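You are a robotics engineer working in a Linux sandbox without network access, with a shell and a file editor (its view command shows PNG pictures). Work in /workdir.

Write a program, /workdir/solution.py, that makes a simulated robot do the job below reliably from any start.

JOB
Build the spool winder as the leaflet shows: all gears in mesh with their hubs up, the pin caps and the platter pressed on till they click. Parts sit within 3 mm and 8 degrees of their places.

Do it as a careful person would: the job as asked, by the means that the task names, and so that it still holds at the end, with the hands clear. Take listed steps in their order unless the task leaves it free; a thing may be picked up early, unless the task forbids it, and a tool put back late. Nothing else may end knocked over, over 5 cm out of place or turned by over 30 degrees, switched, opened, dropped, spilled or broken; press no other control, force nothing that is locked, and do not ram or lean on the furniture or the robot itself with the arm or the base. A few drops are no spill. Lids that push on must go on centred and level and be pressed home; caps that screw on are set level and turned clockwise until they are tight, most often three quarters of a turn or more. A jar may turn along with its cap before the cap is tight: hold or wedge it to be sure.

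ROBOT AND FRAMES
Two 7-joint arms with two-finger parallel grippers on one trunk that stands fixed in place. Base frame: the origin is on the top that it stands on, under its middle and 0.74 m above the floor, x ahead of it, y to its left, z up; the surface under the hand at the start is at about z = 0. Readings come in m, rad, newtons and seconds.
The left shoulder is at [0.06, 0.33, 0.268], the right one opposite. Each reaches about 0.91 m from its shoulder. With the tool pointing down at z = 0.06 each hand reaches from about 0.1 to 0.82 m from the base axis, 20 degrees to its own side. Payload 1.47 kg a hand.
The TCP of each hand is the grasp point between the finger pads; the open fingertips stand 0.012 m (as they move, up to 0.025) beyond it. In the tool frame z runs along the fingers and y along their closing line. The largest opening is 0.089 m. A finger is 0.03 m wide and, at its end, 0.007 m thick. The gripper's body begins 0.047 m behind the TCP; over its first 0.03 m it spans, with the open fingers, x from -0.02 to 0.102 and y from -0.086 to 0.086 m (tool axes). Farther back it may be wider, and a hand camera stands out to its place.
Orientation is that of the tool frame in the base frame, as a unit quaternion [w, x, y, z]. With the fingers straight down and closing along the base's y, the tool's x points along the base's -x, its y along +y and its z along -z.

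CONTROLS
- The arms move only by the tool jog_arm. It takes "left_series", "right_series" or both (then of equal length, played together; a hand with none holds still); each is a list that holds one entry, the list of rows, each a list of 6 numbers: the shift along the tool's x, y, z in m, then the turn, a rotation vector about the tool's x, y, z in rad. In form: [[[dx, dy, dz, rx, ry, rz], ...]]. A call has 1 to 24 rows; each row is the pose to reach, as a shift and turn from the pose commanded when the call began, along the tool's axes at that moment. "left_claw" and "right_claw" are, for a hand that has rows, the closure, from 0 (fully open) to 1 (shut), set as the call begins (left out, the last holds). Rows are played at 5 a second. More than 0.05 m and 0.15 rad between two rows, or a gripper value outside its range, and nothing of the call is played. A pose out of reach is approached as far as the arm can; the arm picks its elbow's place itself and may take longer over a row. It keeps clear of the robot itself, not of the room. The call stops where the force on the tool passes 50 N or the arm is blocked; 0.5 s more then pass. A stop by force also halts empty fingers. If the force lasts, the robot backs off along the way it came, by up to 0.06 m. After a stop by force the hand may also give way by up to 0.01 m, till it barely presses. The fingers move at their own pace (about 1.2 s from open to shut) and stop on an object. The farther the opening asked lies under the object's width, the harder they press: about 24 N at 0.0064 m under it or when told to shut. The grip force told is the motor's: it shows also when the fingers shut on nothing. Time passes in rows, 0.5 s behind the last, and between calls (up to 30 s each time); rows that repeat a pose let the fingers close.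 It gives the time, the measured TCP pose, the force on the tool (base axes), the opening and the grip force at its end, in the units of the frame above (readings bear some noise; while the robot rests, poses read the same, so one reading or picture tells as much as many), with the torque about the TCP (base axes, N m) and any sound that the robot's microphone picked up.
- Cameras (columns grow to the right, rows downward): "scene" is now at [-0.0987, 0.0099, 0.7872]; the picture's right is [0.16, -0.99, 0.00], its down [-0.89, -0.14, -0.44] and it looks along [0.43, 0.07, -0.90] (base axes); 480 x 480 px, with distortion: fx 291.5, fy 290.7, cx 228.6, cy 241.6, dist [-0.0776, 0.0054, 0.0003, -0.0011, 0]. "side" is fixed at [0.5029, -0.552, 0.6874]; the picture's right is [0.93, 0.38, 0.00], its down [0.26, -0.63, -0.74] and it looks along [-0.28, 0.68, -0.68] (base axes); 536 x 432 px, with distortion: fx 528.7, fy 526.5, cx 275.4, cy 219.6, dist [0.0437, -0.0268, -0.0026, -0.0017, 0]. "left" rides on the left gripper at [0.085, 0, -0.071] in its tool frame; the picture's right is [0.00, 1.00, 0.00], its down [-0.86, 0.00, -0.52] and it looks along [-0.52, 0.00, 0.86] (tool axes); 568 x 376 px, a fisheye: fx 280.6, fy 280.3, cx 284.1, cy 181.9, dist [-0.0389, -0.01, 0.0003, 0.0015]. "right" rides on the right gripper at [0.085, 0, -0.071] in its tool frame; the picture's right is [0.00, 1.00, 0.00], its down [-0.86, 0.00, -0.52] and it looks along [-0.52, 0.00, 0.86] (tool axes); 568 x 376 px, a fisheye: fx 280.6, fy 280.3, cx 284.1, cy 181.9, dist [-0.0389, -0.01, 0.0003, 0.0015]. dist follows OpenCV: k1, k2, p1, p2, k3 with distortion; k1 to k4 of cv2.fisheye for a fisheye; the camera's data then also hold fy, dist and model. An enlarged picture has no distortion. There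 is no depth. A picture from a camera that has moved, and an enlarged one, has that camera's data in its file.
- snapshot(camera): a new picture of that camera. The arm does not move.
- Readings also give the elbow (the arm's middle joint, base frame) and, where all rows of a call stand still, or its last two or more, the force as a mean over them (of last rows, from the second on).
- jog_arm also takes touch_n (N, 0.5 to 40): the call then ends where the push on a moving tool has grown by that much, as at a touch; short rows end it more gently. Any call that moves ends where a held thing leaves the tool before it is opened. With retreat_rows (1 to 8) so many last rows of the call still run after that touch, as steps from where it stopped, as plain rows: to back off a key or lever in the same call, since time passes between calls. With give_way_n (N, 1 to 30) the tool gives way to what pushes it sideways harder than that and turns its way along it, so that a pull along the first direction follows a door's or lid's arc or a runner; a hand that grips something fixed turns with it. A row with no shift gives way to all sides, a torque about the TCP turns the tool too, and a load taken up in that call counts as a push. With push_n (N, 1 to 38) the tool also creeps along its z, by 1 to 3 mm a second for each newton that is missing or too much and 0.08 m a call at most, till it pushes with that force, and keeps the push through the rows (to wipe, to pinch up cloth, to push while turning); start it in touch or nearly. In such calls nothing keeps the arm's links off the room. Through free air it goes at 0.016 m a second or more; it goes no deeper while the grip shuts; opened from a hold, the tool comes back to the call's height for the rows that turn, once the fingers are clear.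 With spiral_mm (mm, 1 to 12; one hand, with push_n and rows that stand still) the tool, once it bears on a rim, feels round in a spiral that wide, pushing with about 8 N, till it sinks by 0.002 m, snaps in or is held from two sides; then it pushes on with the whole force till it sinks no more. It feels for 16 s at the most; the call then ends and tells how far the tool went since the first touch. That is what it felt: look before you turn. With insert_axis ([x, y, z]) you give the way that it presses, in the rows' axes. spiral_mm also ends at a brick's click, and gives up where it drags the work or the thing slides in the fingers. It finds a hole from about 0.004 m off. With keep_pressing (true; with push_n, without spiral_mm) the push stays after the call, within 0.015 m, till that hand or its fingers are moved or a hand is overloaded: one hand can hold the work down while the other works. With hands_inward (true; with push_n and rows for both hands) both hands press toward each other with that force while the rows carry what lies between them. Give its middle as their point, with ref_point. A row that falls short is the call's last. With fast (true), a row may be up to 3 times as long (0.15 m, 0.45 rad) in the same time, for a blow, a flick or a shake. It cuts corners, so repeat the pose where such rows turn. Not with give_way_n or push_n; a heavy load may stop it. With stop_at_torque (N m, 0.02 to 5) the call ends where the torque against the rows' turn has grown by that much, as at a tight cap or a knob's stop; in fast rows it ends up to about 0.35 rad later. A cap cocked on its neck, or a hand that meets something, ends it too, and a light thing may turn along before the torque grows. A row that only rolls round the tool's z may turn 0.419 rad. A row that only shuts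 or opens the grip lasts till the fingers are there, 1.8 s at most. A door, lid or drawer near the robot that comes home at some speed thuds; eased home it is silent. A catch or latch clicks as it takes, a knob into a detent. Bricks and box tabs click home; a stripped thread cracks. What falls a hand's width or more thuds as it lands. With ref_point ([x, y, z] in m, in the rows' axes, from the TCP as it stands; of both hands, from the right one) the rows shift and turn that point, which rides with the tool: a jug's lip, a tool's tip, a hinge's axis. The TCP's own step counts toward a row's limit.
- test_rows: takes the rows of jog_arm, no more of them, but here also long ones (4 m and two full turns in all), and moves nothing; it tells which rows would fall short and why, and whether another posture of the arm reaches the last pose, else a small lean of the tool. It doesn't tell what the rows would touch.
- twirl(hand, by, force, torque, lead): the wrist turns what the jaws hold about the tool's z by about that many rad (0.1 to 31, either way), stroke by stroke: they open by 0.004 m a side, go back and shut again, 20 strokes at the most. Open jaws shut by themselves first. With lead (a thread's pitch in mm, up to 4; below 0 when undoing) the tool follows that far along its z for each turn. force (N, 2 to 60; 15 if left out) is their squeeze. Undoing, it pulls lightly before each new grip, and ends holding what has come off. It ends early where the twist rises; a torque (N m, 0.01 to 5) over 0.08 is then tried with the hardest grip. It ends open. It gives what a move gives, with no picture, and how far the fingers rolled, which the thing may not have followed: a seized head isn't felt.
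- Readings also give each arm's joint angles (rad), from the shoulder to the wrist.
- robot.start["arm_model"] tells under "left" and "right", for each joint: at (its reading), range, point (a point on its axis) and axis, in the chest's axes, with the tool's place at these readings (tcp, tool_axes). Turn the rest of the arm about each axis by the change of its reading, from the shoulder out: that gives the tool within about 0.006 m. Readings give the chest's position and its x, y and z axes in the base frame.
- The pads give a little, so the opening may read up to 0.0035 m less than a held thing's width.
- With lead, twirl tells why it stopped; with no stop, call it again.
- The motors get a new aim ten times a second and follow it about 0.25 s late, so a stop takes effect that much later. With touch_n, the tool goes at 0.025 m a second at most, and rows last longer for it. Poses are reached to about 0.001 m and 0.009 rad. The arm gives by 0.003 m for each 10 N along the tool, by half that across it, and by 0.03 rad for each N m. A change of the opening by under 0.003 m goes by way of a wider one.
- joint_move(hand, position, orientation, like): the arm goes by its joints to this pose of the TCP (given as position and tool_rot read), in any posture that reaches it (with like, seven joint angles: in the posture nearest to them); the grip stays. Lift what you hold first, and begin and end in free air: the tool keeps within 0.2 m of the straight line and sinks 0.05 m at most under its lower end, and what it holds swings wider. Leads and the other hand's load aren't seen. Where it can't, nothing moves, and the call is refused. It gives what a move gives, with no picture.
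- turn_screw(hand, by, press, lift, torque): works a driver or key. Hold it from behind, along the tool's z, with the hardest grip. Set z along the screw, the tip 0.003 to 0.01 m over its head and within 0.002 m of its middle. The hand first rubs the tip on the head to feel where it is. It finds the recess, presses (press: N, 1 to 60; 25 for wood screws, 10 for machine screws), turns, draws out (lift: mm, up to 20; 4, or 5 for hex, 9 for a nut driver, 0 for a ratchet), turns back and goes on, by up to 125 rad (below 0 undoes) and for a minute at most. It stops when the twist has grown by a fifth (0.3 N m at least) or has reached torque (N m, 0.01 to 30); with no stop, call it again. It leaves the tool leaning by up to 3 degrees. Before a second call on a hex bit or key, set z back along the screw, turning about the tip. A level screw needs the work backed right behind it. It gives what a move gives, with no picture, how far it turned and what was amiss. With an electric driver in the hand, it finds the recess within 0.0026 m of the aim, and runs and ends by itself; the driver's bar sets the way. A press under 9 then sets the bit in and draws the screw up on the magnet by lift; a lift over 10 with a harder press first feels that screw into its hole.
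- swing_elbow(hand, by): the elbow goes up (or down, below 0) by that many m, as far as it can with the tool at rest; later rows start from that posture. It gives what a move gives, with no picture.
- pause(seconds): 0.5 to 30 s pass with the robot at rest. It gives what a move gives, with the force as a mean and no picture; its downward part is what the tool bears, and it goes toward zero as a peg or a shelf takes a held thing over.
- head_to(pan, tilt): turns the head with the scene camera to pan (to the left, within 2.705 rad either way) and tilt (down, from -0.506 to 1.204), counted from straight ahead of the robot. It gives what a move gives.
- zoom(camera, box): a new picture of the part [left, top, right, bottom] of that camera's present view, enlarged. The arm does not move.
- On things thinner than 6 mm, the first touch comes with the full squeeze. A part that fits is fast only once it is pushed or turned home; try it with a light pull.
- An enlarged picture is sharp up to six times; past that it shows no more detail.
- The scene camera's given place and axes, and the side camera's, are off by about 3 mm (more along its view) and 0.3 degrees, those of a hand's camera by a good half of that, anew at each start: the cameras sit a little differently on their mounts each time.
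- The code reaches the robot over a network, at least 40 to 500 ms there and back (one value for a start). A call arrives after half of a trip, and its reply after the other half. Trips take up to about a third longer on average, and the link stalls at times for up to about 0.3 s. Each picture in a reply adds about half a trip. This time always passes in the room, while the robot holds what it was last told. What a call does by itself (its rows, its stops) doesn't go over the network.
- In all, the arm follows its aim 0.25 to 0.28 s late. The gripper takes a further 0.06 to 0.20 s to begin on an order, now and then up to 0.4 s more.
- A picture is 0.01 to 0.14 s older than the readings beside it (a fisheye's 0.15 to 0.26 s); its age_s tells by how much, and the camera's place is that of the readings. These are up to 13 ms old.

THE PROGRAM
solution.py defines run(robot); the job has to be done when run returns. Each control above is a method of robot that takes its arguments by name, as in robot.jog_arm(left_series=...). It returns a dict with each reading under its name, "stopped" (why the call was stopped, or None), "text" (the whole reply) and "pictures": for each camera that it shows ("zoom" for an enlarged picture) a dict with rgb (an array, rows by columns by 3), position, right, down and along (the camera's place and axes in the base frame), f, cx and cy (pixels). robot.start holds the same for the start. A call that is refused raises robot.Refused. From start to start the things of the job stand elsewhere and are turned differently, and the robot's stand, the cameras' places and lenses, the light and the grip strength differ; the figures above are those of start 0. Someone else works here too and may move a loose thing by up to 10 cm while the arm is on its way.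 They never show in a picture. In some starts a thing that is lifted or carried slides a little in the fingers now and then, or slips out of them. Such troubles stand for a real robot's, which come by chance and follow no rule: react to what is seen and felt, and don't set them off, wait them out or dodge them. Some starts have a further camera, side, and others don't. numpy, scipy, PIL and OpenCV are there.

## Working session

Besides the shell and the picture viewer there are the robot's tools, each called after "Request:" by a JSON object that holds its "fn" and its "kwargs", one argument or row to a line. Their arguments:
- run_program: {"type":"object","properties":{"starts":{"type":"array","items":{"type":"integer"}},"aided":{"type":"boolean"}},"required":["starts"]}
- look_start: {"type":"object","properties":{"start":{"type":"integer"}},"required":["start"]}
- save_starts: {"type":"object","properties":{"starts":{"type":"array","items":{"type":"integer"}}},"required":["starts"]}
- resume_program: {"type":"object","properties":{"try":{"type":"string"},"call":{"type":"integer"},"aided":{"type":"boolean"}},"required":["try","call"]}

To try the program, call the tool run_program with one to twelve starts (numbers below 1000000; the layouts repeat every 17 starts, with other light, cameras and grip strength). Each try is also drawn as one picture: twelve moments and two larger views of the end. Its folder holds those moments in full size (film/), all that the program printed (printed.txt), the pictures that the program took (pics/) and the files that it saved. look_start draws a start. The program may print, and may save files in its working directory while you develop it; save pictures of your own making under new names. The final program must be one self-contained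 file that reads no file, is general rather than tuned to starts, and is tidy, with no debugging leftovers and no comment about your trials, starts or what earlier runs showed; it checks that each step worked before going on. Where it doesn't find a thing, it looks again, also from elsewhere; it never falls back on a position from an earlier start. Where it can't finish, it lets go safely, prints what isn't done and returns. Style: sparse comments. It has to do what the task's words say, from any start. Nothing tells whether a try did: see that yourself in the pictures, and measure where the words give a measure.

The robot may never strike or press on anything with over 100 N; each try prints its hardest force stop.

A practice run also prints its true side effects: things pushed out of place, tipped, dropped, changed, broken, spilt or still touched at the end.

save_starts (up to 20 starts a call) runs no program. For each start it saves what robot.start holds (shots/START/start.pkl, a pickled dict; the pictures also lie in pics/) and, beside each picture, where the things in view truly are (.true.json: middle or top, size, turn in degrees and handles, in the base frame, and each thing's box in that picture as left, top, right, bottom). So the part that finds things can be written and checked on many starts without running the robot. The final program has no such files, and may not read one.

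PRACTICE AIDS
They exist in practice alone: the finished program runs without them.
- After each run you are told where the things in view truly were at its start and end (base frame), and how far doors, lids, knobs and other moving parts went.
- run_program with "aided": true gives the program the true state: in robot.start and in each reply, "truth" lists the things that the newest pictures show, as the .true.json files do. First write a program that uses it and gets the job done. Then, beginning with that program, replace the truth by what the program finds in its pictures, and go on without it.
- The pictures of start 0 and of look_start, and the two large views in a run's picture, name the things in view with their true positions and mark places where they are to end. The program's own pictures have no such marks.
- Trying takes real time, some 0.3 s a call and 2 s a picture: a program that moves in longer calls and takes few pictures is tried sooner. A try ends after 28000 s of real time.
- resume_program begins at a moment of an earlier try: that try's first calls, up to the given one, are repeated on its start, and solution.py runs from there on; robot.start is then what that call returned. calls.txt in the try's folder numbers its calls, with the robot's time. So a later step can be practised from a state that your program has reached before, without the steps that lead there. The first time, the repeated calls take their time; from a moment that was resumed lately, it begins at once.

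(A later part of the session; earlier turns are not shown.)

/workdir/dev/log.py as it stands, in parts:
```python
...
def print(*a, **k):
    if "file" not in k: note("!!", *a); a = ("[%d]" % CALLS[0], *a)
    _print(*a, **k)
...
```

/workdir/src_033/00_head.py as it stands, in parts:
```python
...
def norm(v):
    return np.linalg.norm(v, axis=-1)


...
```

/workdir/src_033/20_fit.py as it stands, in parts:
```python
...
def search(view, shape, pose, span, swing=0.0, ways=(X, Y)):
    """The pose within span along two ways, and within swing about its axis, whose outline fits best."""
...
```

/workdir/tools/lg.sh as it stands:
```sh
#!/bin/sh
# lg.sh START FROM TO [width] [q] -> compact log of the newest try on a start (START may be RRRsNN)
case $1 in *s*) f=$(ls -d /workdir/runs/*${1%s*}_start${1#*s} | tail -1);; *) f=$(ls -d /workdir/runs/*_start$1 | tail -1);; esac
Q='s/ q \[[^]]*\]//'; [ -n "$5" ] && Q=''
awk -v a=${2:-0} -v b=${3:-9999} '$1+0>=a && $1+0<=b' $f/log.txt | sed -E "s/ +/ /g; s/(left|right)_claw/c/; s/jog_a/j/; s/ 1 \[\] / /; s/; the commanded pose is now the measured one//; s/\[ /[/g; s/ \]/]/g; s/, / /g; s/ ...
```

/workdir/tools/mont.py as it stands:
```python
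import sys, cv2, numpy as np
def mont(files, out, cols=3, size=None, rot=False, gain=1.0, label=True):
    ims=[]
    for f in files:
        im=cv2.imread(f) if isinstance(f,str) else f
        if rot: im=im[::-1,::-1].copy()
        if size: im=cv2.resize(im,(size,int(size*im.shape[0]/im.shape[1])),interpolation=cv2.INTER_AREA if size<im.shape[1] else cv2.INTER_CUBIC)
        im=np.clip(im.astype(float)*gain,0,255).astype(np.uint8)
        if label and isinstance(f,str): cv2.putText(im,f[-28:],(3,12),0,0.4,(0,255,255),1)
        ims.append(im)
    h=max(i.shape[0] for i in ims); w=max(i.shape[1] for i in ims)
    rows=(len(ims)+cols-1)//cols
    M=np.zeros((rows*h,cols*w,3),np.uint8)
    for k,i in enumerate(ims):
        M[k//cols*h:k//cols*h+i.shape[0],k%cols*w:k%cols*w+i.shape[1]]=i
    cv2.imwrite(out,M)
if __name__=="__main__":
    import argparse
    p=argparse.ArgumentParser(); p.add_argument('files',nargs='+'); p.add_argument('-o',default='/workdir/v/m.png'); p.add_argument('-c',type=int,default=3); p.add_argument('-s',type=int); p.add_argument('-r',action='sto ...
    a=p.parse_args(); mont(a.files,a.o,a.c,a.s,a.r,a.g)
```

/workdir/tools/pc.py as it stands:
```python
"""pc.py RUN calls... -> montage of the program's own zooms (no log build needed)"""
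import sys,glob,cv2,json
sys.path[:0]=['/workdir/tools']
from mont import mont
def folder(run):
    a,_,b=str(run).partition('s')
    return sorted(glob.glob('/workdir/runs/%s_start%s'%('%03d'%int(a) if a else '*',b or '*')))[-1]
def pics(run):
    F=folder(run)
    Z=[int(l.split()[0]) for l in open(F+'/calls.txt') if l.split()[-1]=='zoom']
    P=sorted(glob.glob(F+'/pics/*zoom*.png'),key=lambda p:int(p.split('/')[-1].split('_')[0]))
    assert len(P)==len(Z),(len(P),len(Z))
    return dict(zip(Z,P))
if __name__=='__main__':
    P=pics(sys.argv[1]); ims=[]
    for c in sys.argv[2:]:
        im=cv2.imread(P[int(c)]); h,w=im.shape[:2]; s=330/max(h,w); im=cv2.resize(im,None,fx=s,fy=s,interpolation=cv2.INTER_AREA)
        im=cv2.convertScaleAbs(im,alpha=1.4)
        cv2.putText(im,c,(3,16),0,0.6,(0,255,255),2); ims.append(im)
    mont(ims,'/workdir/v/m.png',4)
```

Request:
{"fn": "run_program", "kwargs": {
  "starts": [167,168,170,175,177,178],
  "aided": true
}}

```text
start 167: the program ran to its end; ended at 771 s after 473 calls; force stops 0; side effects: none; picture: runs/034_start167/film.png
truly, at the start (base frame, m): winder base middle [0.388, 0.145, 0.041], turned 33.0 degrees; sun gear middle [0.098, 0.008, 0.01], turned 115.0 degrees; bronze bush middle [0.253, -0.098, 0.01], turned -126.0 degrees; planet gear middle [0.25, 0.089, 0.01], turned -56.0 degrees; bronze bush middle [0.302, -0.002, 0.01], turned -158.0 degrees; planet gear middle [0.158, 0.081, 0.01], turned 140.0 degrees; bronze bush middle [0.216, -0.094, 0.01], turned -22.0 degrees; planet gear middle [0.193, -0.016, 0.01], turned -136.0 degrees; ring gear middle [0.188, 0.223, 0.017], turned 50.0 degrees; pin cap middle [0.392, -0.077, 0.006], turned -10.0 degrees; pin cap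 middle [0.444, -0.033, 0.006], turned 7.0 degrees; pin cap middle [0.29, -0.099, 0.006], turned -1.0 degrees; spool platter middle [0.388, 0.423, 0.024], turned 44.0 degrees; radio module middle [0.403, -0.282, 0.019], turned -96.0 degrees; relay middle [0.403, -0.339, 0.012], turned -83.0 degrees; spool winder leaflet middle [0.652, 0.173, 0.133], turned -90.0 degrees
truly, at the end (base frame, m): winder base middle [0.371, 0.17, 0.041], turned 30.0 degrees; sun gear middle [0.369, 0.175, 0.064], turned 106.0 degrees; bronze bush middle [0.399, 0.175, 0.064], turned -125.0 degrees; planet gear middle [0.354, 0.149, 0.064], turned -59.0 degrees; bronze bush middle [0.354, 0.149, 0.064], turned -145.0 degrees; planet gear middle [0.354, 0.2, 0.064], turned 25.0 degrees; bronze bush middle [0.354, 0.201, 0.064], turned 82.0 degrees; planet gear middle [0.399, 0.175, 0.064], turned -93.0 degrees; ring gear middle [0.369, 0.174, 0.071], turned -56.0 degrees; pin cap middle [0.354, 0.201, 0.08], turned -153.0 degrees; pin cap middle [0.354, 0.149, 0.08], turned 141.0 degrees; pin cap middle [0.399, 0.175, 0.08], turned -154.0 degrees; spool platter middle [0.369, 0.174, 0.106], turned -26.0 degrees
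[132] HIDDEN (210.9 -89.9 0.0 y0.0 t0.0)
[146] bush: no hand can get at the place
[146] bush: no hand can get at the place
[158] dragged True (371.2 155.5 0.0 y-56.2 t0.0) TRUE [373. 151.  41.] y34.0 t0 z0.0
[158] bush: no hand can get at the place
[158] bush: no hand can get at the place
[169] dragged True (369.7 175.3 0.0 y-60.3 t0.0) TRUE [371. 170.  41.] y30.0 t0 z0.0
[169] SHOWN 10 [] 2
[290] pin cap: INJECTED at [ 0.65 -0.08  0.05]
[330] pin cap: the pin cap does not sit in the fingers as it did
[473] calls 473 time 770.6 cpu 162 MB 309

start 168: the program ran to its end; ended at 1668 s after 891 calls; force stops 0; side effects: none; picture: runs/034_start168/film.png
truly, at the start (base frame, m): winder base middle [0.203, 0.172, 0.041], turned -149.0 degrees; sun gear middle [0.309, -0.049, 0.01], turned -27.0 degrees; bronze bush middle [0.514, -0.114, 0.01], turned -14.0 degrees; planet gear middle [0.475, -0.028, 0.01], turned 114.0 degrees; bronze bush middle [0.297, 0.03, 0.01], turned -13.0 degrees; planet gear middle [0.435, 0.066, 0.01], turned -37.0 degrees; bronze bush middle [0.224, -0.022, 0.01], turned 148.0 degrees; planet gear middle [0.351, -0.183, 0.01], turned -3.0 degrees; ring gear middle [0.209, 0.371, 0.017], turned 121.0 degrees; pin cap middle [0.355, 0.099, 0.006], turned 41.0 degrees; pin cap middle [0.231, 0.019, 0.006], turned -138.0 degrees; pin cap middle [0.153, -0.047, 0.006], turned 26.0 degrees; spool platter middle [0.424, 0.368, 0.024], turned 140.0 degrees; spool winder leaflet middle [0.642, 0.161, 0.133], turned -90.0 degrees; radio module middle [0.403, -0.282, 0.019], turned -96.0 degrees
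truly, at the end (base frame, m): winder base middle [0.202, 0.172, 0.041], turned -149.0 degrees; sun gear middle [0.205, 0.168, 0.064], turned -75.0 degrees; bronze bush middle [0.22, 0.142, 0.064], turned -28.0 degrees; planet gear middle [0.475, -0.028, 0.01], turned 114.0 degrees; bronze bush middle [0.175, 0.168, 0.064], turned -132.0 degrees; planet gear middle [0.435, 0.066, 0.01], turned -37.0 degrees; bronze bush middle [0.224, -0.022, 0.01], turned 148.0 degrees; planet gear middle [0.351, -0.183, 0.01], turned -3.0 degrees; ring gear middle [0.209, 0.371, 0.017], turned 121.0 degrees; pin cap middle [0.355, 0.099, 0.006], turned 41.0 degrees; pin cap middle [0.231, 0.019, 0.006], turned -138.0 degrees; pin cap middle [0.153, -0.047, 0.006], turned 26.0 degrees; spool platter middle [0.424, 0.368, 0.024], turned 140.0 degrees
[93] HIDDEN (217.9 -22.3 0.0 y0.0 t0.0)
[263] bush: the fingers missed the bush
[353] bush: no bush was found
[370] dragged True (213.9 151.1 0.0 y120.6 t0.0) TRUE [211. 157.  41.] y-149.0 t0 z0.0
[612] bush: the fingers missed the bush
[638] bush: the fingers missed the bush
[668] bush: the fingers missed the bush
[701] bush: the fingers missed the bush
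[740] bush: the fingers missed the bush
[755] bush: the fingers missed the bush
[785] bush: the fingers missed the bush
[879] bush: no bush was found
[889] dragged True (204.1 168.5 0.0 y120.5 t0.0) TRUE [202. 172.  41.] y-149.0 t0 z0.0
[891] not done: 1 x bush
[891] not done: 3 x planet gear
[891] not done: 3 x pin cap
[891] not done: 1 x ring gear
[891] not done: 1 x platter
[891] calls 891 time 1667.3 cpu 764 MB 317

start 170: the program ran to its end; ended at 1451 s after 884 calls; force stops 0; side effects: none; picture: runs/034_start170/film.png
truly, at the start (base frame, m): winder base middle [0.309, 0.028, 0.041], turned 131.0 degrees; sun gear middle [0.227, -0.131, 0.01], turned 107.0 degrees; bronze bush middle [0.146, -0.238, 0.01], turned -35.0 degrees; planet gear middle [0.451, 0.047, 0.01], turned -19.0 degrees; bronze bush middle [0.118, 0.001, 0.01], turned -107.0 degrees; planet gear middle [0.233, -0.227, 0.01], turned 93.0 degrees; bronze bush middle [0.227, 0.208, 0.01], turned 23.0 degrees; planet gear middle [0.365, -0.154, 0.01], turned -165.0 degrees; ring gear middle [0.133, 0.212, 0.017], turned 8.0 degrees; pin cap middle [0.129, -0.043, 0.006], turned -74.0 degrees; pin cap middle [0.181, -0.032, 0.006], turned 52.0 degrees; pin cap middle [0.412, 0.158, 0.006], turned 168.0 degrees; spool platter middle [0.365, 0.301, 0.024], turned -1.0 degrees; spool winder leaflet middle [0.592, 0.111, 0.133], turned -90.0 degrees
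truly, at the end (base frame, m): winder base middle [0.281, 0.071, 0.041], turned 129.0 degrees; sun gear middle [0.277, 0.068, 0.064], turned 111.0 degrees; bronze bush middle [0.305, 0.057, 0.064], turned -59.0 degrees; planet gear middle [0.304, 0.057, 0.064], turned 12.0 degrees; bronze bush middle [0.273, 0.097, 0.064], turned -6.0 degrees; planet gear middle [0.253, 0.049, 0.064], turned -137.0 degrees; bronze bush middle [0.253, 0.049, 0.064], turned 45.0 degrees; planet gear middle [0.273, 0.097, 0.064], turned 159.0 degrees; ring gear middle [0.133, 0.212, 0.017], turned 8.0 degrees; pin cap middle [0.305, 0.057, 0.08], turned -81.0 degrees; pin cap middle [0.66, -0.105, 0.008], turned 31.0 degrees; pin cap middle [0.254, 0.049, 0.08], turned 145.0 degrees; spool platter middle [0.365, 0.301, 0.024], turned -1.0 degrees
[100] HIDDEN (151.2 -235.6 0.0 y0.0 t0.0)
[121] bush: the bush is no longer where it was
[145] bush: no hand can get at the place
[157] dragged True (279.6 54.5 0.0 y44.8 t0.0) TRUE [284.  57.  41.] y135.0 t0 z0.0
[157] bush: no hand can get at the place
[157] bush: no hand can get at the place
[167] dragged True (272.5 71.7 0.0 y46.2 t0.0) TRUE [277.  76.  41.] y136.0 t0 z0.0
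[167] SHOWN 10 [] 2
[302] pin cap: INJECTED at [ 0.62 -0.15  0.05]
[391] pin cap: the pin cap is no longer where it was
[401] pin cap: the pin cap is no longer where it was
[449] pin cap: the pin cap is no longer where it was
[525] pin cap: no pin cap was found
[535] dragged True (144.3 -66.5 0.0 y46.6 t0.0) TRUE [147. -62.  41.] y137.0 t0 z0.0
[567] pin cap: the pin cap is no longer where it was
[620] pin cap: the pin cap is no longer where it was
[690] pin cap: no pin cap was found
[700] dragged True (279.1 68.3 0.0 y38.3 t0.0) TRUE [281.  71.  41.] y129.0 t0 z0.0
[879] pin cap: the pin cap is no longer where it was
[884] not done: 1 x pin cap
[884] not done: 1 x ring gear
[884] not done: 1 x platter
[884] calls 884 time 1450.5 cpu 569 MB 242

start 175: the program ran to its end; ended at 688 s after 404 calls; force stops 0; side effects: none; picture: runs/034_start175/film.png
truly, at the start (base frame, m): winder base middle [0.394, 0.329, 0.041], turned -82.0 degrees; sun gear middle [0.386, 0.135, 0.01], turned 166.0 degrees; bronze bush middle [0.356, 0.074, 0.01], turned 100.0 degrees; planet gear middle [0.268, 0.318, 0.01], turned 76.0 degrees; bronze bush middle [0.233, 0.148, 0.01], turned 69.0 degrees; planet gear middle [0.181, 0.171, 0.01], turned -77.0 degrees; bronze bush middle [0.32, 0.107, 0.01], turned 53.0 degrees; planet gear middle [0.452, 0.039, 0.01], turned 40.0 degrees; ring gear middle [0.084, 0.493, 0.017], turned 129.0 degrees; pin cap middle [0.168, 0.263, 0.006], turned -96.0 degrees; pin cap middle [0.083, 0.176, 0.006], turned 58.0 degrees; pin cap middle [0.285, 0.151, 0.006], turned -71.0 degrees; spool platter middle [0.36, 0.529, 0.024], turned 164.0 degrees; spool winder leaflet middle [0.592, 0.311, 0.133], turned -90.0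 degrees; radio module middle [0.353, -0.132, 0.019], turned -96.0 degrees; relay middle [0.353, -0.189, 0.012], turned -83.0 degrees
truly, at the end (base frame, m): winder base middle [0.263, 0.117, 0.041], turned -84.0 degrees; sun gear middle [0.268, 0.117, 0.064], turned -128.0 degrees; bronze bush middle [0.256, 0.09, 0.064], turned -162.0 degrees; planet gear middle [0.251, 0.141, 0.064], turned 2.0 degrees; bronze bush middle [0.298, 0.12, 0.064], turned -167.0 degrees; planet gear middle [0.255, 0.09, 0.064], turned -86.0 degrees; bronze bush middle [0.251, 0.141, 0.064], turned 180.0 degrees; planet gear middle [0.297, 0.12, 0.064], turned 65.0 degrees; ring gear middle [0.084, 0.493, 0.017], turned 129.0 degrees; pin cap middle [0.168, 0.263, 0.006], turned -96.0 degrees; pin cap middle [0.647, -0.071, 0.009], turned -98.0 degrees; pin cap middle [0.256, 0.09, 0.08], turned -83.0 degrees; spool platter middle [0.36, 0.529, 0.024], turned 164.0 degrees
[95] HIDDEN (226.6 149.1 0.0 y0.0 t0.0)
[137] bush: no hand can get at the place
[137] bush: no hand can get at the place
[147] dragged True (384.2 321.9 0.0 y-172.9 t0.0) TRUE [379. 320.  41.] y-83.0 t0 z0.0
[147] bush: no hand can get at the place
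[147] bush: no hand can get at the place
[157] dragged True (381.9 300.1 0.0 y-171.2 t0.0) TRUE [380. 300.  41.] y-81.0 t0 z0.0
[157] SHOWN 10 [] 2
[228] planet gear: the fingers missed the planet gear
[324] pin cap: INJECTED at [ 0.59 -0.06  0.05]
[351] pin cap: no hand can get at the place
[361] dragged True (305.9 290.9 0.0 y-168.8 t0.0) TRUE [301. 288.  41.] y-79.0 t0 z0.0
[361] pin cap: no hand can get at the place
[361] pin cap: no hand can get at the place
[361] pin cap: no hand can get at the place
[361] pin cap: no hand can get at the place
[361] pin cap: no hand can get at the place
[361] pin cap: no hand can get at the place
[373] dragged True (300.1 269.7 0.0 y-169.1 t0.0) TRUE [296. 270.  41.] y-79.0 t0 z0.0
[373] pin cap: no hand can get at the place
[373] pin cap: no hand can get at the place
[383] dragged False (300.6 270.3 0.0 y-169.1 t0.0) TRUE [299. 252.  41.] y-77.0 t0 z0.0
[389] pin cap: no hand can get at the place
[389] pin cap: no hand can get at the place
[403] dragged True (269.4 116.7 0.0 y-173.9 t0.0) TRUE [263. 117.  41.] y-84.0 t0 z0.0
[404] not done: 2 x pin cap
[404] not done: 1 x ring gear
[404] not done: 1 x platter
[404] calls 404 time 688.0 cpu 141 MB 299

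start 177: the program ran to its end; ended at 780 s after 525 calls; force stops 0; side effects: none; picture: runs/034_start177/film.png
truly, at the start (base frame, m): winder base middle [0.209, 0.162, 0.041], turned 172.0 degrees; sun gear middle [0.311, -0.259, 0.01], turned -169.0 degrees; bronze bush middle [0.372, 0.028, 0.01], turned -141.0 degrees; planet gear middle [0.084, -0.01, 0.01], turned -15.0 degrees; bronze bush middle [0.298, -0.208, 0.01], turned -114.0 degrees; planet gear middle [0.311, 0.0, 0.01], turned 81.0 degrees; bronze bush middle [0.388, 0.166, 0.01], turned 119.0 degrees; planet gear middle [0.331, 0.189, 0.01], turned -144.0 degrees; ring gear middle [0.241, 0.37, 0.017], turned 127.0 degrees; pin cap middle [0.332, -0.164, 0.006], turned 99.0 degrees; pin cap middle [0.094, 0.153, 0.006], turned 103.0 degrees; pin cap middle [0.229, 0.021, 0.006], turned -133.0 degrees; spool platter middle [0.398, 0.294, 0.024], turned 90.0 degrees; spool winder leaflet middle [0.592, 0.111, 0.133], turned -90.0 degrees; radio module middle [0.353, -0.332, 0.019], turned -96.0 degrees
truly, at the end (base frame, m): winder base middle [0.209, 0.163, 0.041], turned 172.0 degrees; sun gear middle [0.208, 0.158, 0.064], turned -108.0 degrees; bronze bush middle [0.204, 0.128, 0.064], turned -165.0 degrees; planet gear middle [0.184, 0.176, 0.064], turned -162.0 degrees; bronze bush middle [0.184, 0.176, 0.064], turned 116.0 degrees; planet gear middle [0.205, 0.129, 0.064], turned -132.0 degrees; bronze bush middle [0.235, 0.169, 0.064], turned 95.0 degrees; planet gear middle [0.235, 0.169, 0.064], turned -132.0 degrees; ring gear middle [0.208, 0.158, 0.071], turned -173.0 degrees; pin cap middle [0.236, 0.169, 0.08], turned -59.0 degrees; pin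 cap middle [0.184, 0.176, 0.08], turned -114.0 degrees; pin cap middle [0.204, 0.128, 0.08], turned 9.0 degrees; spool platter middle [0.208, 0.158, 0.106], turned 173.0 degrees
[142] HIDDEN (298.7 -213.8 0.0 y0.0 t0.0)
[200] bush: the bush is no longer where it was
[261] bush: the bush is no longer where it was
[406] pin cap: INJECTED at [ 0.59 -0.26  0.05]
[525] calls 525 time 779.6 cpu 136 MB 223

start 178: the program ran to its end; ended at 1065 s after 727 calls; force stops 0; side effects: none; picture: runs/034_start178/film.png
truly, at the start (base frame, m): winder base middle [0.226, 0.372, 0.041], turned -150.0 degrees; sun gear middle [0.064, 0.144, 0.01], turned 164.0 degrees; bronze bush middle [0.405, 0.082, 0.01], turned 6.0 degrees; planet gear middle [0.365, 0.197, 0.01], turned -80.0 degrees; bronze bush middle [0.358, 0.291, 0.01], turned -25.0 degrees; planet gear middle [0.442, 0.267, 0.01], turned 167.0 degrees; bronze bush middle [0.515, 0.357, 0.01], turned -53.0 degrees; planet gear middle [0.176, 0.083, 0.01], turned 138.0 degrees; ring gear middle [0.232, 0.582, 0.017], turned 21.0 degrees; pin cap middle [0.264, 0.203, 0.006], turned -28.0 degrees; pin cap middle [0.475, 0.175, 0.006], turned 9.0 degrees; pin cap middle [0.428, 0.157, 0.006], turned 126.0 degrees; spool platter middle [0.435, 0.505, 0.024], turned 107.0 degrees; radio module middle [0.403, -0.082, 0.019], turned -96.0 degrees; relay middle [0.403, -0.139, 0.012], turned -83.0 degrees; blade fuse middle [0.403, -0.199, 0.014], turned -90.0 degrees
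truly, at the end (base frame, m): winder base middle [0.226, 0.372, 0.041], turned -150.0 degrees; sun gear middle [0.228, 0.368, 0.064], turned -47.0 degrees; bronze bush middle [0.243, 0.342, 0.064], turned -109.0 degrees; planet gear middle [0.242, 0.342, 0.064], turned -178.0 degrees; bronze bush middle [0.198, 0.368, 0.064], turned -101.0 degrees; planet gear middle [0.243, 0.394, 0.064], turned -31.0 degrees; bronze bush middle [0.243, 0.394, 0.064], turned -82.0 degrees; planet gear middle [0.198, 0.368, 0.064], turned -118.0 degrees; ring gear middle [0.228, 0.368, 0.071], turned 5.0 degrees; pin cap middle [0.198, 0.368, 0.08], turned 46.0 degrees; pin cap middle [0.243, 0.394, 0.08], turned -139.0 degrees; pin cap middle [0.243, 0.342, 0.08], turned 118.0 degrees; spool platter middle [0.228, 0.368, 0.106], turned -90.0 degrees
[48] sun gear: the sun gear is no longer where it was
[152] HIDDEN (358.7 282.9 0.0 y0.0 t0.0)
[313] bush: the bush is no longer where it was
[325] bush: the bush is no longer where it was
[556] pin cap: INJECTED at [0.64 0.   0.05]
[727] calls 727 time 1064.6 cpu 273 MB 342
```

```bash
cd /workdir; tools/lg.sh 34s168 200 265 170 | grep -vE "^[0-9 ]+joint" | tail -32; echo; tools/lg.sh 34s168 590 790 170 | grep -E "found|missed|c: 1.0" | cut -c1-150; grep "== found" runs/034_start168/log.txt | grep -o "('bush'[^)]*)\]" | tr '\n' ' '; echo; tools/lg.sh 34s170 302 402 170 | grep -E "fallen|!!|fit pin|approach" | tail -22; echo; tools/lg.sh 34s175 218 229 190
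```

```text
 238 190 == approach right 0.3 (248.6 125.1 250.0 y-45.0 t180.0) [1.18 0.05 0. 1.83 0. 1.26 1.96]
 245 254 fallen bush [210.93 304.81 5.98] t90 q0.20 True TRUE [176. 168. 64.] y-132.0 t0 z0.054
 245 254 fallen bush [223.8 269.6 54.39] t76 q0.32 P True TRUE [176. 168. 64.] y-132.0 t0 z0.054
 246 254 fallen bush [210.69 97.95 6.] t90 q0.12 True TRUE [222. 143. 64.] y-27.0 t0 z0.054
 246 254 fallen bush [222.6 87.44 77.68] t78 q0.31 P True TRUE [222. 143. 64.] y-27.0 t0 z0.054
 247 254 fallen bush [29.13 36.15 6.] t90 q0.11 False TRUE [176. 168. 64.] y-132.0 t0 z0.054
 248 254 fallen bush [42.01 19.86 6.] t90 q0.16 False TRUE [224. -22. 10.] y148.0 t0 z0.0
 249 254 fallen bush [188.29 87.81 10.] t0 q0.18 True TRUE [222. 143. 64.] y-27.0 t0 z0.054
 249 254 fallen bush [219. 86.81 72.43] t80 q0.31 P True TRUE [222. 143. 64.] y-27.0 t0 z0.054
 249 254 == approach left 0.1 (482.4 27.6 250.0 y-45.0 t180.0) [-0.62 0.14 -0. 1.72 0. 1.28 0.16]
 256 290 fallen bush [538. -33.35 6.26] t90 q0.37 True TRUE [224. -22. 10.] y148.0 t0 z0.0
 256 290 == found [(plane 469 -28 0) (plane 430 66 0) (pin c 350 99 0) (pin c 147 -47 0) (pin c 226 19 0) (bush 218 -22 0) (platt 420 368 0) (ring  205 372 0) (plane 346 
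 256 290 == approach left 20.0 (527.0 -33.4 28.0 y-179.9 t180.0) [-0.66 0.46 0. 1.6 0. 1.09 2.48]
 258 299 fit bush (538.1 -23.3 6.0 y-88.7 t90.0) q0.25
 258 299 fit bush (535.9 -24.7 6.0 y-88.7 t90.0) q0.25
 258 299 fit bush (535.9 -28.2 6.0 y-88.7 t90.0) q0.24
 259 306 j l 9 [2.06 -1.36 122.34] {touch_n: 5 c: 0.64} -> [525.6 -34.1 47.7] F [0.0 -0.1 -0.9] w 0.0326 0.0 
 260 306 fit bush (535.9 -24.6 6.0 y-88.6 t90.0) q0.29
 260 306 fit bush (535.1 -24.9 5.9 y-88.8 t90.0) q0.43
 260 306 fit bush (535.1 -28.6 5.9 y-89.0 t90.0) q0.42
 261 308 j l 5 [0.82 -0.14 19.78] {touch_n: 5} -> [524.3 -34.4 27.2] F [-0.1 -0.4 0.0] w 0.0326 0.0 
 262 310 j l 1 [0. 0. 0.] {c: 1.0} -> [524.2 -35.2 27.1] F [0.9 0.4 0.1] w 0.0 19.3 
 263 311 j l 1 [0. 0. 0.] {c: 0.64} -> [524.1 -35.1 27.2] F [0.0 0.3 0.4] w 0.0318 0.1 
 263 311 !! bush: the fingers missed the bush
 264 313 j l 5 [0. 0. -20.] -> [523.8 -35. 48.4] F [0.1 -0.2 0.0] w 0.0318 0.0 
 265 315 j l 7 [0. 0. -122.11] -> [523.6 -34.1 170.] F [-0.3 0.0 0.0] w 0.0318 0.2 
 265 315 == survey for [bush]
 265 315 == approach left 0.1 (492.7 -67.3 250.0 y-135.0 t180.0) [-0.74 0.39 0. 1.38 0. 1.37 1.61]

 605 946 == found [(plane 469 -28 0) (plane 430 66 0) (pin c 350 99 0) (pin c 147 -47 0) (pin c 226 19 0) (bush 218 -22 0) (platt 420 368 0) (ring  20
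 611 963 j l 1 [0. 0. 0.] {c: 1.0} -> [524.4 -37.4 27.9] F [0.6 -0.1 0.8] w 0.0002 19.5 
 612 965 !! bush: the fingers missed the bush
 631 999 == found [(plane 469 -28 0) (plane 430 66 0) (pin c 350 99 0) (pin c 147 -47 0) (pin c 226 19 0) (bush 218 -22 0) (platt 420 368 0) (ring  20
 637 1018 j l 1 [0. 0. 0.] {c: 1.0} -> [524.6 -38.8 28.1] F [-0.3 0.0 0.0] w 0.0 21.2 
 638 1019 !! bush: the fingers missed the bush
 661 1062 == found [(plane 469 -28 0) (plane 430 66 0) (pin c 350 99 0) (pin c 147 -47 0) (pin c 226 19 0) (bush 218 -22 0) (platt 420 368 0) (ring  2
 667 1086 j r 1 [0. 0. 0.] {c: 1.0} -> [523. 16. 28.8] F [-0.2 -0.1 1.3] w 0.0002 20.6 
 668 1087 !! bush: the fingers missed the bush
 693 1133 == found [(plane 469 -28 0) (plane 430 66 0) (pin c 350 99 0) (pin c 147 -47 0) (pin c 226 19 0) (bush 218 -22 0) (platt 420 368 0) (ring  2
 700 1162 j l 1 [0. 0. 0.] {c: 1.0} -> [524.4 211.4 28.4] F [0.0 -0.4 0.8] w 0.0002 21.2 
 701 1164 !! bush: the fingers missed the bush
 732 1235 == found [(plane 469 -28 0) (plane 430 66 0) (pin c 350 99 0) (pin c 147 -47 0) (pin c 226 19 0) (bush 218 -22 0) (platt 420 368 0) (ring  2
 739 1256 j r 1 [0. 0. 0.] {c: 1.0} -> [523.2 67.7 28.] F [0.4 0.2 -1.0] w 0.0001 21.6 
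 740 1258 !! bush: the fingers missed the bush
 748 1270 == found [(plane 469 -28 0) (plane 430 66 0) (pin c 350 99 0) (pin c 147 -47 0) (pin c 226 19 0) (bush 218 -22 0) (platt 420 368 0) (ring  2
 754 1293 j l 1 [0. 0. 0.] {c: 1.0} -> [524.1 211.2 28.4] F [0.6 0.5 0.0] w 0.0 21.0 
 755 1294 !! bush: the fingers missed the bush
 778 1331 == found [(plane 469 -28 0) (plane 430 66 0) (pin c 350 99 0) (pin c 147 -47 0) (pin c 226 19 0) (bush 218 -22 0) (platt 420 368 0) (ring  2
 784 1357 j l 1 [0. 0. 0.] {c: 1.0} -> [524.6 225.4 27.5] F [0.3 -0.3 -0.2] w 0.0001 21.4 
 785 1358 !! bush: the fingers missed the bush
('bush', 507, -115, 0)] ('bush', 538, -23, 6)] ('bush', 538, -24, 6)] ('bush', 538, -23, 6)] ('bush', 534, 11, 6)] ('bush', 538, 224, 6)] ('bush', 537, 50, 6)] ('bush', 536, 193, 6)] ('bush', 538, 231, 6)] 
 370 615 fit pin cap (129.0 -44.4 0.0 y-0.0 t0.2) q0.28
 370 615 fit pin cap (128.4 -45.4 0.0 y-0.0 t0.5) q0.53
 370 615 fit pin cap (128.4 -45.4 0.0 y-0.0 t0.5) q0.53
 371 618 == approach right load 4.1 (302.6 64.5 102.3 y-13.8 t179.4) [1.24 0.04 -0.21 2.17 0. 0.92 1.26]
 373 620 fit pin cap (301.9 63.5 142.3 y1.1 t0.1) q0.48
 373 620 fit pin cap (302.0 63.5 142.3 y1.1 t0.2) q0.48
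 373 620 fit pin cap (302.0 63.5 142.3 y1.1 t0.2) q0.48
 376 624 fit pin cap (304.1 63.2 86.6 y1.1 t0.5) q0.50
 376 624 fit pin cap (304.0 63.2 86.6 y1.1 t0.1) q0.51
 376 624 fit pin cap (304.0 63.2 86.6 y1.1 t0.1) q0.51
 386 640 fit pin cap (303.0 64.0 75.4 y1.1 t0.0) q0.67
 389 640 == approach right 7.8 (300.8 174.7 27.3 y60.0 t179.0) [1.13 0.33 -0.01 1.79 0. 1. 0.08]
 391 647 fit pin cap (296.7 168.0 0.0 y0.0 t0.0) q0.01
 391 647 fit pin cap (294.4 171.7 0.0 y0.0 t0.0) q0.04
 391 647 fit pin cap (277.9 159.5 -0.0 y0.0 t0.0) q0.10
 391 647 !! pin cap: the pin cap is no longer where it was
 399 647 == approach right 7.7 (300.7 174.6 27.3 y60.0 t179.0) [1.13 0.33 -0.01 1.79 0. 1. 0.08]
 401 653 fit pin cap (296.5 167.9 0.0 y0.0 t0.0) q0.01
 401 653 fit pin cap (293.2 171.7 0.0 y0.0 t0.0) q0.04
 401 653 fit pin cap (277.4 159.5 0.0 y0.0 t0.0) q0.13
 401 653 !! pin cap: the pin cap is no longer where it was
 401 653 == approach right 0.9 (356.9 168.1 250.0 y0.0 t180.0) [1.03 0.36 -0. 1.42 0. 1.36 1.03]

 218 299 j r 1 [0. 0. 0.] {c: 0.71} -> [374.3 274.4 88.] F [0.9 -0.9 1.1] w 0.0261 0.1 
 219 300 j r 4 [0. 0. -20.] -> [373.6 272.8 107.6] F [0.1 -0.6 1.0] w 0.0261 0.1 
 220 302 j r 4 [0. -0. -62.83] -> [371.4 274.4 169.2] F [0.6 -0.3 -0.5] w 0.0261 0.1 
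 221 302 fit base (383.7 299.5 0.1 y-171.4 t0.0) q0.78
 221 302 fit base (383.7 299.5 0.0 y-171.4 t0.0) q0.78
 221 302 fit sun gear (383.9 299.5 54.0 y57.2 t0.0) q0.42
 221 302 fit planet gear (413.5 304.4 54.0 y34.3 t0.0) q0.37
 221 302 fit planet gear (372.4 273.0 54.0 y6.7 t0.0) q0.39
 221 302 fit planet gear (372.4 273.0 54.1 y6.7 t0.0) q0.39
 221 302 ===== planet gear
 221 302 == approach right 6.2 (259.1 320.3 38.1 y165.7 t164.0) [0.92 0.97 0.46 0.85 -0.1 1.41 -1.67]
 222 308 joint r -> [294.2 311.3 165.] F [0.6 0.6 -0.2] w 0.0261 0.0 
 223 308 fit planet gear (260.0 319.9 0.0 y-13.8 t0.0) q0.06
 223 308 fit planet gear (266.6 318.6 -0.0 y-11.1 t0.0) q0.25
 223 308 fit planet gear (267.9 318.0 -0.0 y-15.6 t0.0) q0.48
 224 311 j r 8 [-7.65 -0.13 113.68] {c: 0.63} -> [270.8 316.9 54.2] F [0.2 0.5 0.5] w 0.0332 0.1 
 225 311 fit planet gear (267.5 318.1 -0.1 y-14.8 t0.0) q0.44
 225 311 fit planet gear (267.4 318.1 -0.1 y-15.7 t0.0) q0.44
 225 311 fit planet gear (267.5 318.1 -0.1 y-15.7 t0.0) q0.45
 226 314 j r 5 [0.42 0.01 16.12] {touch_n: 5} -> [266.4 318.1 38.] F [-0.1 0.4 0.0] w 0.0332 0.0 
 227 316 j r 1 [0. 0. 0.] {c: 1.0} -> [266.5 318. 38.1] F [0.0 0.0 0.0] w 0.0 22.6 
 228 317 j r 1 [0. 0. 0.] {c: 0.63} -> [266.5 318. 38.1] F [-1.6 0.8 -0.6] w 0.033 0.0 
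 228 317 !! planet gear: the fingers missed the planet gear
 229 319 j r 5 [0. 0. -20.] -> [271.8 317. 57.3] F [1.3 0.2 0.0] w 0.033 0.1 
```

```bash
cd /workdir; python3 - <<'E'
import re,glob,numpy as np
T=[];F=[]
for f in sorted(glob.glob('runs/0[23][0-9]_start*/log.txt')):
    if int(f[5:8])<27: continue
    for l in open(f):
        m=re.search(r'^ *(\d+).*fallen bush \[(.*?)\] t(\d+) q([\d.]+) (P?) (True|False) ?(TRUE \[(.*?)\])?',l)
        if not m or m[6]=='False': continue
        p=np.array(m[2].split(),float); q=float(m[4])
        d=np.linalg.norm(p-np.array(m[8].split(),float)) if m[8] else -1
        if 0<=d<12: T.append((q,m[3]+m[5],f[6:8]+'s'+f[14:-8],m[1]))
        elif q>=.33: F.append((q,m[3]+m[5]+('?' if d<0 else ''),f[6:8]+'s'+f[14:-8],m[1]))
print('true',' '.join('%.2f/%s'%t[:2] for t in sorted(T)))
print(sorted(T)[:8])
print('other',' '.join('%.2f/%s/%s:%s'%t for t in sorted(F)))
E
python3 tools/pc.py 34s168 256 605 661 693 732 778 258 260
```

```text
true 0.29/64P 0.50/1 0.53/1 0.55/1 0.56/1 0.57/86P 0.58/90 0.59/1 0.60/1 0.60/1 0.60/1 0.60/74P 0.60/86P 0.60/94P 0.61/93P 0.62/90P 0.63/0 0.63/89 0.63/90 0.63/93P 0.64/0 0.64/80P 0.64/91P 0.64/91P 0.65/1 0.65/90 0.66/1 0.66/1 0.66/90 0.68/1 0.68/91P 0.68/92P 0.69/1 0.69/1 0.69/90 0.71/93P 0.72/90 0.73/1 0.74/90 0.75/179P 0.75/90 0.78/179P 0.82/179P
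[(0.29, '64P', '27s113', '268'), (0.5, '1', '27s117', '153'), (0.53, '1', '27s114', '121'), (0.55, '1', '27s114', '179'), (0.56, '1', '27s117', '88'), (0.57, '86P', '27s102', '189'), (0.58, '90', '27s102', '206'), (0.59, '1', '27s104', '250')]
other 0.33/102P/34s168:580 0.33/90/34s168:289 0.33/90/34s168:658 0.33/90/34s168:690 0.33/90/34s168:691 0.33/90/34s178:307 0.33/97P/34s168:349 0.34/133P/34s178:331 0.34/142P/27s113:351 0.34/62P/34s168:323 0.34/75P/34s168:842 0.34/90/27s103:150 0.34/90/34s168:660 0.34/90/34s168:693 0.34/90/34s178:308 0.35/157P/34s168:871 0.35/89/27s113:315 0.35/90/34s168:605 0.35/90/34s168:631 0.35/90/34s168:748 0.35/90/34s168:778 0.35/91P/34s178:340 0.36/136P/34s168:866 0.36/169P/34s178:357 0.36/90/27s113:327 0.37/163P/34s168:872 0.37/90/34s168:256 0.39/90/34s168:661 0.41/59P/34s168:584 0.41/77P/34s168:851 0.42/59P/34s168:854 0.42/90/34s178:322 0.42/91/27s113:301 0.43/90/27s113:320 0.43/90/34s168:732 0.49/109P/27s102:94 0.66/1?/29s137:80 0.67/1?/30s154:165
```

View /workdir/v/m.png

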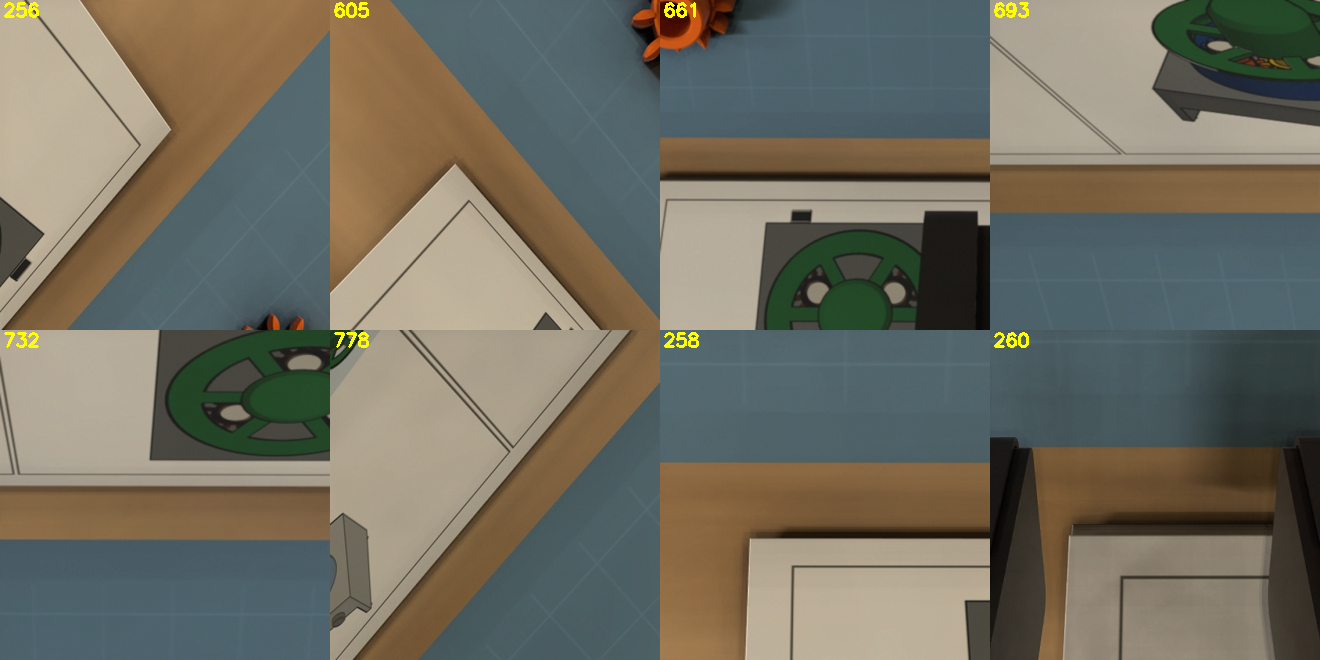

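```bash
cd /workdir && python3 - <<'E'
import re,glob,numpy as np
for name,lo in (('pin cap',.36),('planet gear',.22),('sun gear',.22),('ring gear',.3),('platter',.3)):
  T=[];F=[]
  for f in sorted(glob.glob('runs/0[23][0-9]_start*/log.txt')):
    if int(f[5:8])<27: continue
    for l in open(f):
        m=re.search(r'^ *(\d+).*fallen '+name+r' \[(.*?)\] t(\d+) q([\d.]+) (P?) (True|False) ?(TRUE \[(.*?)\])?',l)
        if not m or m[6]=='False': continue
        p=np.array(m[2].split(),float); q=float(m[4])
        d=np.linalg.norm(p-np.array(m[8].split(),float)) if m[8] else -1
        if 0<=d<12: T.append((q,m[3]+m[5],f[6:8]+'s'+f[14:-8],m[1]))
        elif q>=lo: F.append((q,m[3]+m[5]+('?' if d<0 else ''),f[6:8]+'s'+f[14:-8],m[1]))
  print(name,len(T),'true',' '.join('%.2f/%s'%t[:2] for t in sorted(T)[:14]))
  print('   other',' '.join('%.2f/%s/%s:%s'%t for t in sorted(F)))
E
tools/lg.sh 34s170 401 530 170 | grep -E "fallen|approach" | awk '{print}' | cut -c1-110 | grep -vE "q0\.[012]"; tools/lg.sh 34s175 324 362 150 | grep -E "fallen|approach|room" | cut -c1-120| grep -vE "q0\.[012]"; grep -h "== room" runs/034_start17[05]/log.txt
```

```text
pin cap 44 true 0.29/88 0.47/180 0.48/88 0.52/87P 0.62/87P 0.64/1 0.64/7P 0.64/86 0.64/87 0.64/88 0.65/0 0.65/1 0.65/88 0.65/90
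   other 0.36/112P/34s170:853 0.36/112P/34s170:854 0.36/130P/27s117:423 0.36/87/34s170:361 0.36/88/34s170:413 0.36/89/34s167:308 0.36/89/34s170:464 0.37/104P/34s175:342 0.37/107P/27s104:496 0.37/119P/27s114:545 0.37/120P/27s114:700 0.37/88/27s102:907 0.37/88/34s170:680 0.37/94P/34s170:843 0.38/91P/34s170:413 0.39/87/27s102:784 0.40/100P/34s175:347 0.40/81P/34s175:348 0.41/84P/27s102:907 0.41/88/34s170:446 0.42/84P/27s102:488 0.42/84P/27s102:633 0.42/84P/27s102:784 0.42/88/27s102:1114 0.42/88/34s170:877 0.43/118P/27s114:1079 0.44/65P/34s170:636 0.44/90P/27s114:941 0.46/56P/27s102:1114 0.60/92P/34s170:512 0.75/180?/27s115:567
planet gear 22 true 0.27/124 0.40/124 0.42/125P 0.44/177P 0.45/0 0.45/160P 0.46/0P 0.46/124 0.46/124 0.47/0 0.47/1 0.47/179 0.48/1 0.50/178P
   other 0.26/125?/28s122:316 0.47/124?/28s122:323 0.53/1?/28s122:341 0.54/1?/28s126:188
sun gear 8 true 0.24/1 0.33/131 0.46/0 0.47/0 0.50/1 0.50/178P 0.50/1P 0.51/180
   other 0.30/105P/27s114:53 0.46/132P?/29s132:52 0.50/1?/28s125:54 0.51/1?/29s140:37 0.53/1?/29s132:69
ring gear 0 true 
   other 
platter 0 true 
   other 
 401 653 == approach right 0.9 (356.9 168.1 250.0 y0.0 t180.0) [1.03 0.36 -0. 1.42 0. 1.36 1.03]
 408 656 == approach right 0.3 (339.3 125.6 250.0 y-45.0 t180.0) [1.02 0.19 0. 1.65 0. 1.3 1.81]
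 413 687 fallen pin cap [255.31 167.81 9.21] t88 q0.36 True TRUE [303. 66. 80.] y-73.0 t0 z0.074
 413 687 fallen pin cap [284.06 145.26 75.77] t91 q0.38 P True TRUE [303. 66. 80.] y-73.0 t0 z0.074
 414 687 == approach right 0.3 (315.9 28.7 250.0 y-45.0 t180.0) [0.95 -0.12 -0. 2.03 0. 1.24 1.74]
 419 713 fallen pin cap [257.6 179.75 9.21] t88 q0.33 True TRUE [303. 66. 80.] y-73.0 t0 z0.074
 421 713 == approach right 0.5 (220.0 70.0 250.0 y0.0 t180.0) [1.19 -0.16 0. 2.06 0. 1.24 1.19]
 424 743 fallen pin cap [246.25 121.73 73.47] t73 q0.30 P True TRUE [253. 51. 80.] y155.0 t0 z0.074
 426 743 fallen pin cap [252.64 128.78 72.77] t73 q0.31 P True TRUE [253. 51. 80.] y155.0 t0 z0.074
 426 743 == approach left 0.3 (440.0 10.0 250.0 y-90.0 t180.0) [-0.7 0.06 -0. 1.82 0. 1.26 0.87]
 435 769 == approach left 10.0 (220.0 330.0 250.0 y0.0 t180.0) [0.89 -1.37 -0.4 2.66 -0.41 1.82 0.7]
 438 783 == approach left 1.9 (440.0 270.0 250.0 y-90.0 t180.0) [0.87 -0.51 -0.85 2.19 -0.39 1.33 1.76]
 443 786 == approach left 2.2 (580.0 70.0 250.0 y180.0 t180.0) [-0.46 0.37 0. 1.41 0. 1.36 2.68]
 446 795 fallen pin cap [503.32 88.17 9.24] t88 q0.41 True TRUE [303. 66. 80.] y-73.0 t0 z0.074
 446 795 == approach right 20.9 (492.3 88.2 31.2 y179.6 t180.0) [0.77 0.49 0. 1.54 0. 1.1 -2.37]
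 449 807 == approach right 0.4 (449.3 88.1 250.0 y180.0 t180.0) [0.82 0.33 0. 1.47 0. 1.34 -2.32]
 456 809 == approach left 0.3 (503.3 28.2 250.0 y-90.0 t180.0) [-0.6 0.2 -0. 1.64 0. 1.3 0.97]
 463 824 fallen pin cap [502.17 171.93 9.14] t89 q0.34 True TRUE [303. 66. 80.] y-73.0 t0 z0.074
 464 824 fallen pin cap [501.36 4.25 9.08] t89 q0.36 True TRUE [660. -105. 8.] y31.0 t168 z-0.001
 464 824 == approach left 0.5 (440.0 10.0 250.0 y-90.0 t180.0) [-0.7 0.06 -0. 1.82 0. 1.26 0.87]
 471 839 == approach right 2.9 (580.0 70.0 250.0 y180.0 t180.0) [0.66 0.75 0. 0.81 0. 1.58 -2.49]
 475 856 fallen pin cap [500.25 90.17 9.22] t89 q0.33 True TRUE [303. 66. 80.] y-73.0 t0 z0.074
 477 856 fallen pin cap [501.32 -59.45 9.21] t89 q0.34 True TRUE [660. -105. 8.] y31.0 t168 z-0.001
 479 856 fallen pin cap [493.26 122.92 9.22] t88 q0.39 False TRUE [303. 66. 80.] y-73.0 t0 z0.074
 479 856 == approach right 0.6 (332.2 70.9 250.0 y0.0 t180.0) [0.97 0.02 -0. 1.87 0. 1.25 0.97]
 484 870 fallen pin cap [254.6 166.67 9.21] t88 q0.35 True TRUE [303. 66. 80.] y-73.0 t0 z0.074
 484 870 fallen pin cap [285.08 147.61 71.35] t96 q0.35 P True TRUE [303. 66. 80.] y-73.0 t0 z0.074
 486 870 == approach left 2.0 (397.6 287.6 250.0 y-135.0 t180.0) [0.69 -0.62 -0.64 2.32 -0.36 1.35 2.58]
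 493 903 == approach left 4.8 (597.6 287.6 250.0 y-135.0 t180.0) [-0.08 0.21 0. 1.63 0. 1.3 2.28]
 498 913 fallen pin cap [503.89 247.89 9.18] t87 q0.35 True TRUE [303. 66. 80.] y-73.0 t0 z0.074
 498 913 == approach right 0.5 (397.6 -147.6 250.0 y135.0 t180.0) [0.5 -0.32 -0. 2.21 0. 1.25 -1.86]
 505 925 == approach right 4.2 (580.0 -190.0 250.0 y180.0 t180.0) [0.26 0.21 0. 1.63 0. 1.3 -2.88]
 508 936 == approach right 1.1 (202.4 112.4 250.0 y45.0 t180.0) [1.26 -0.04 0. 1.94 0. 1.24 0.47]
 511 943 fallen pin cap [245.11 130.5 58.72] t94 q0.32 P True TRUE [253. 51. 80.] y155.0 t0 z0.074
 512 943 fallen pin cap [273.02 151.47 6.02] t1 q0.31 True TRUE [303. 66. 80.] y-73.0 t0 z0.074
 512 943 fallen pin cap [267.48 156.6 93.83] t92 q0.60 P True TRUE [303. 66. 80.] y-73.0 t0 z0.074
 512 943 == approach left 11.3 (220.0 330.0 250.0 y0.0 t180.0) [0.89 -1.37 -0.4 2.66 -0.41 1.82 0.7]
 519 966 == approach right 0.7 (220.0 -190.0 250.0 y0.0 t180.0) [0.72 -0.97 0. 2.62 0. 1.49 0.72]
 525 975 == approach left inf (500.0 590.0 250.0 y0.0 t180.0) [-2.16 -1.86 0.39 1.67 2.07 2.71 -0.16]
 525 975 == approach left inf (640.0 650.0 250.0 y90.0 t180.0) [0.5 0.81 -0. 0.71 0. 1.62 -1.07]
 525 975 == approach left inf (220.0 590.0 250.0 y0.0 t180.0) [2.73 -0.61 -1.19 2.02 2.57 -1.4 -1.42]
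 525 975 == approach right 5.1 (252.6 48.9 100.0 y31.2 t180.0) [1.1 -0.08 0. 2.3 0. 0.92 0.56]
 324 495 == approach left 0.2 (282.0 -18.8 250.0 y-135.0 t180.0) [-1. -0.22 0. 2.12 0. 1.24 1.35]
 326 497 == approach left 0.1 (397.6 27.6 250.0 y-135.0 t180.0) [-0.73 -0.08 -0. 1.98 0. 1.24 1.63]
 328 499 == approach right 0.3 (220.0 70.0 250.0 y0.0 t180.0) [1.19 -0.16 0. 2.06 0. 1.24 1.19]
 332 506 == approach right 0.9 (397.6 -147.6 250.0 y135.0 t180.0) [0.5 -0.32 -0. 2.21 0. 1.25 -1.86]
 334 512 == approach left 0.4 (202.4 -147.6 250.0 y45.0 t180.0) [-1.28 0.07 0. 1.81 0. 1.26 -2.07]
 337 519 == approach left 0.2 (385.5 358.7 250.0 y90.0 t180.0) [0.09 -0.52 0. 2.37 0. 1.29 -1.48]
 342 522 fallen pin cap [345.92 364.85 78.98] t104 q0.37 P True TRUE [374. 272. 80.] y-92.0 t0 z0.074
 343 522 fallen pin cap [367.81 368.02 78.1] t104 q0.35 P True TRUE [374. 272. 80.] y-92.0 t0 z0.074
 343 522 == approach left 0.3 (309.9 360.5 250.0 y45.0 t180.0) [0.12 -0.81 0. 2.55 0. 1.4 -0.66]
 347 547 fallen pin cap [343.2 359.19 58.87] t100 q0.40 P True TRUE [374. 272. 80.] y-92.0 t0 z0.074
 348 547 fallen pin cap [372.15 368.77 55.14] t81 q0.40 P True TRUE [374. 272. 80.] y-92.0 t0 z0.074
 348 547 == approach left 4.2 (580.0 70.0 250.0 y180.0 t180.0) [-0.46 0.37 0. 1.41 0. 1.36 2.68]
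 351 572 fallen pin cap [645.32 -71.97 8.54] t90 q0.65 True TRUE [647. -71. 9.] y-98.0 t90 z-0.004
 351 572 == approach left inf (637.8 -71.8 45.8 y0.0 t134.2) [0.26 1.35 -1.55 1.97 2.16 1.59 -1.74]
 351 572 == approach left 2.5 (411.9 306.3 100.0 y8.6 t180.0) [-0.07 -0.32 0. 2.54 0. 0.92 -0.22]
 361 597 == approach left inf (637.8 -71.8 45.8 y0.0 t134.2) [0.26 1.35 -1.55 1.97 2.16 1.59 -1.74]
 361 597 == approach left inf (637.8 -71.8 45.8 y0.0 t134.2) [0.26 1.35 -1.55 1.97 2.16 1.59 -1.74]
 361 597 == approach left inf (637.8 -71.8 45.8 y0.0 t134.2) [0.26 1.35 -1.55 1.97 2.16 1.59 -1.74]
 361 597 == approach left inf (637.8 -71.8 45.8 y0.0 t134.2) [0.26 1.35 -1.55 1.97 2.16 1.59 -1.74]
 361 597 == approach left inf (637.8 -71.8 45.8 y0.0 t134.2) [0.26 1.35 -1.55 1.97 2.16 1.59 -1.74]
 361 597 == approach left inf (637.8 -71.8 45.8 y0.0 t134.2) [0.26 1.35 -1.55 1.97 2.16 1.59 -1.74]
 361 597 == approach right 8.1 (296.3 262.5 100.0 y71.2 t180.0) [1.19 0.63 -0. 1.32 0. 1.19 -0.05]
   8    12 == room [ 182.5  485.  -240.   430.   492.5]
   5    10 == room [170.  470.  -37.5 630.  690. ]
```

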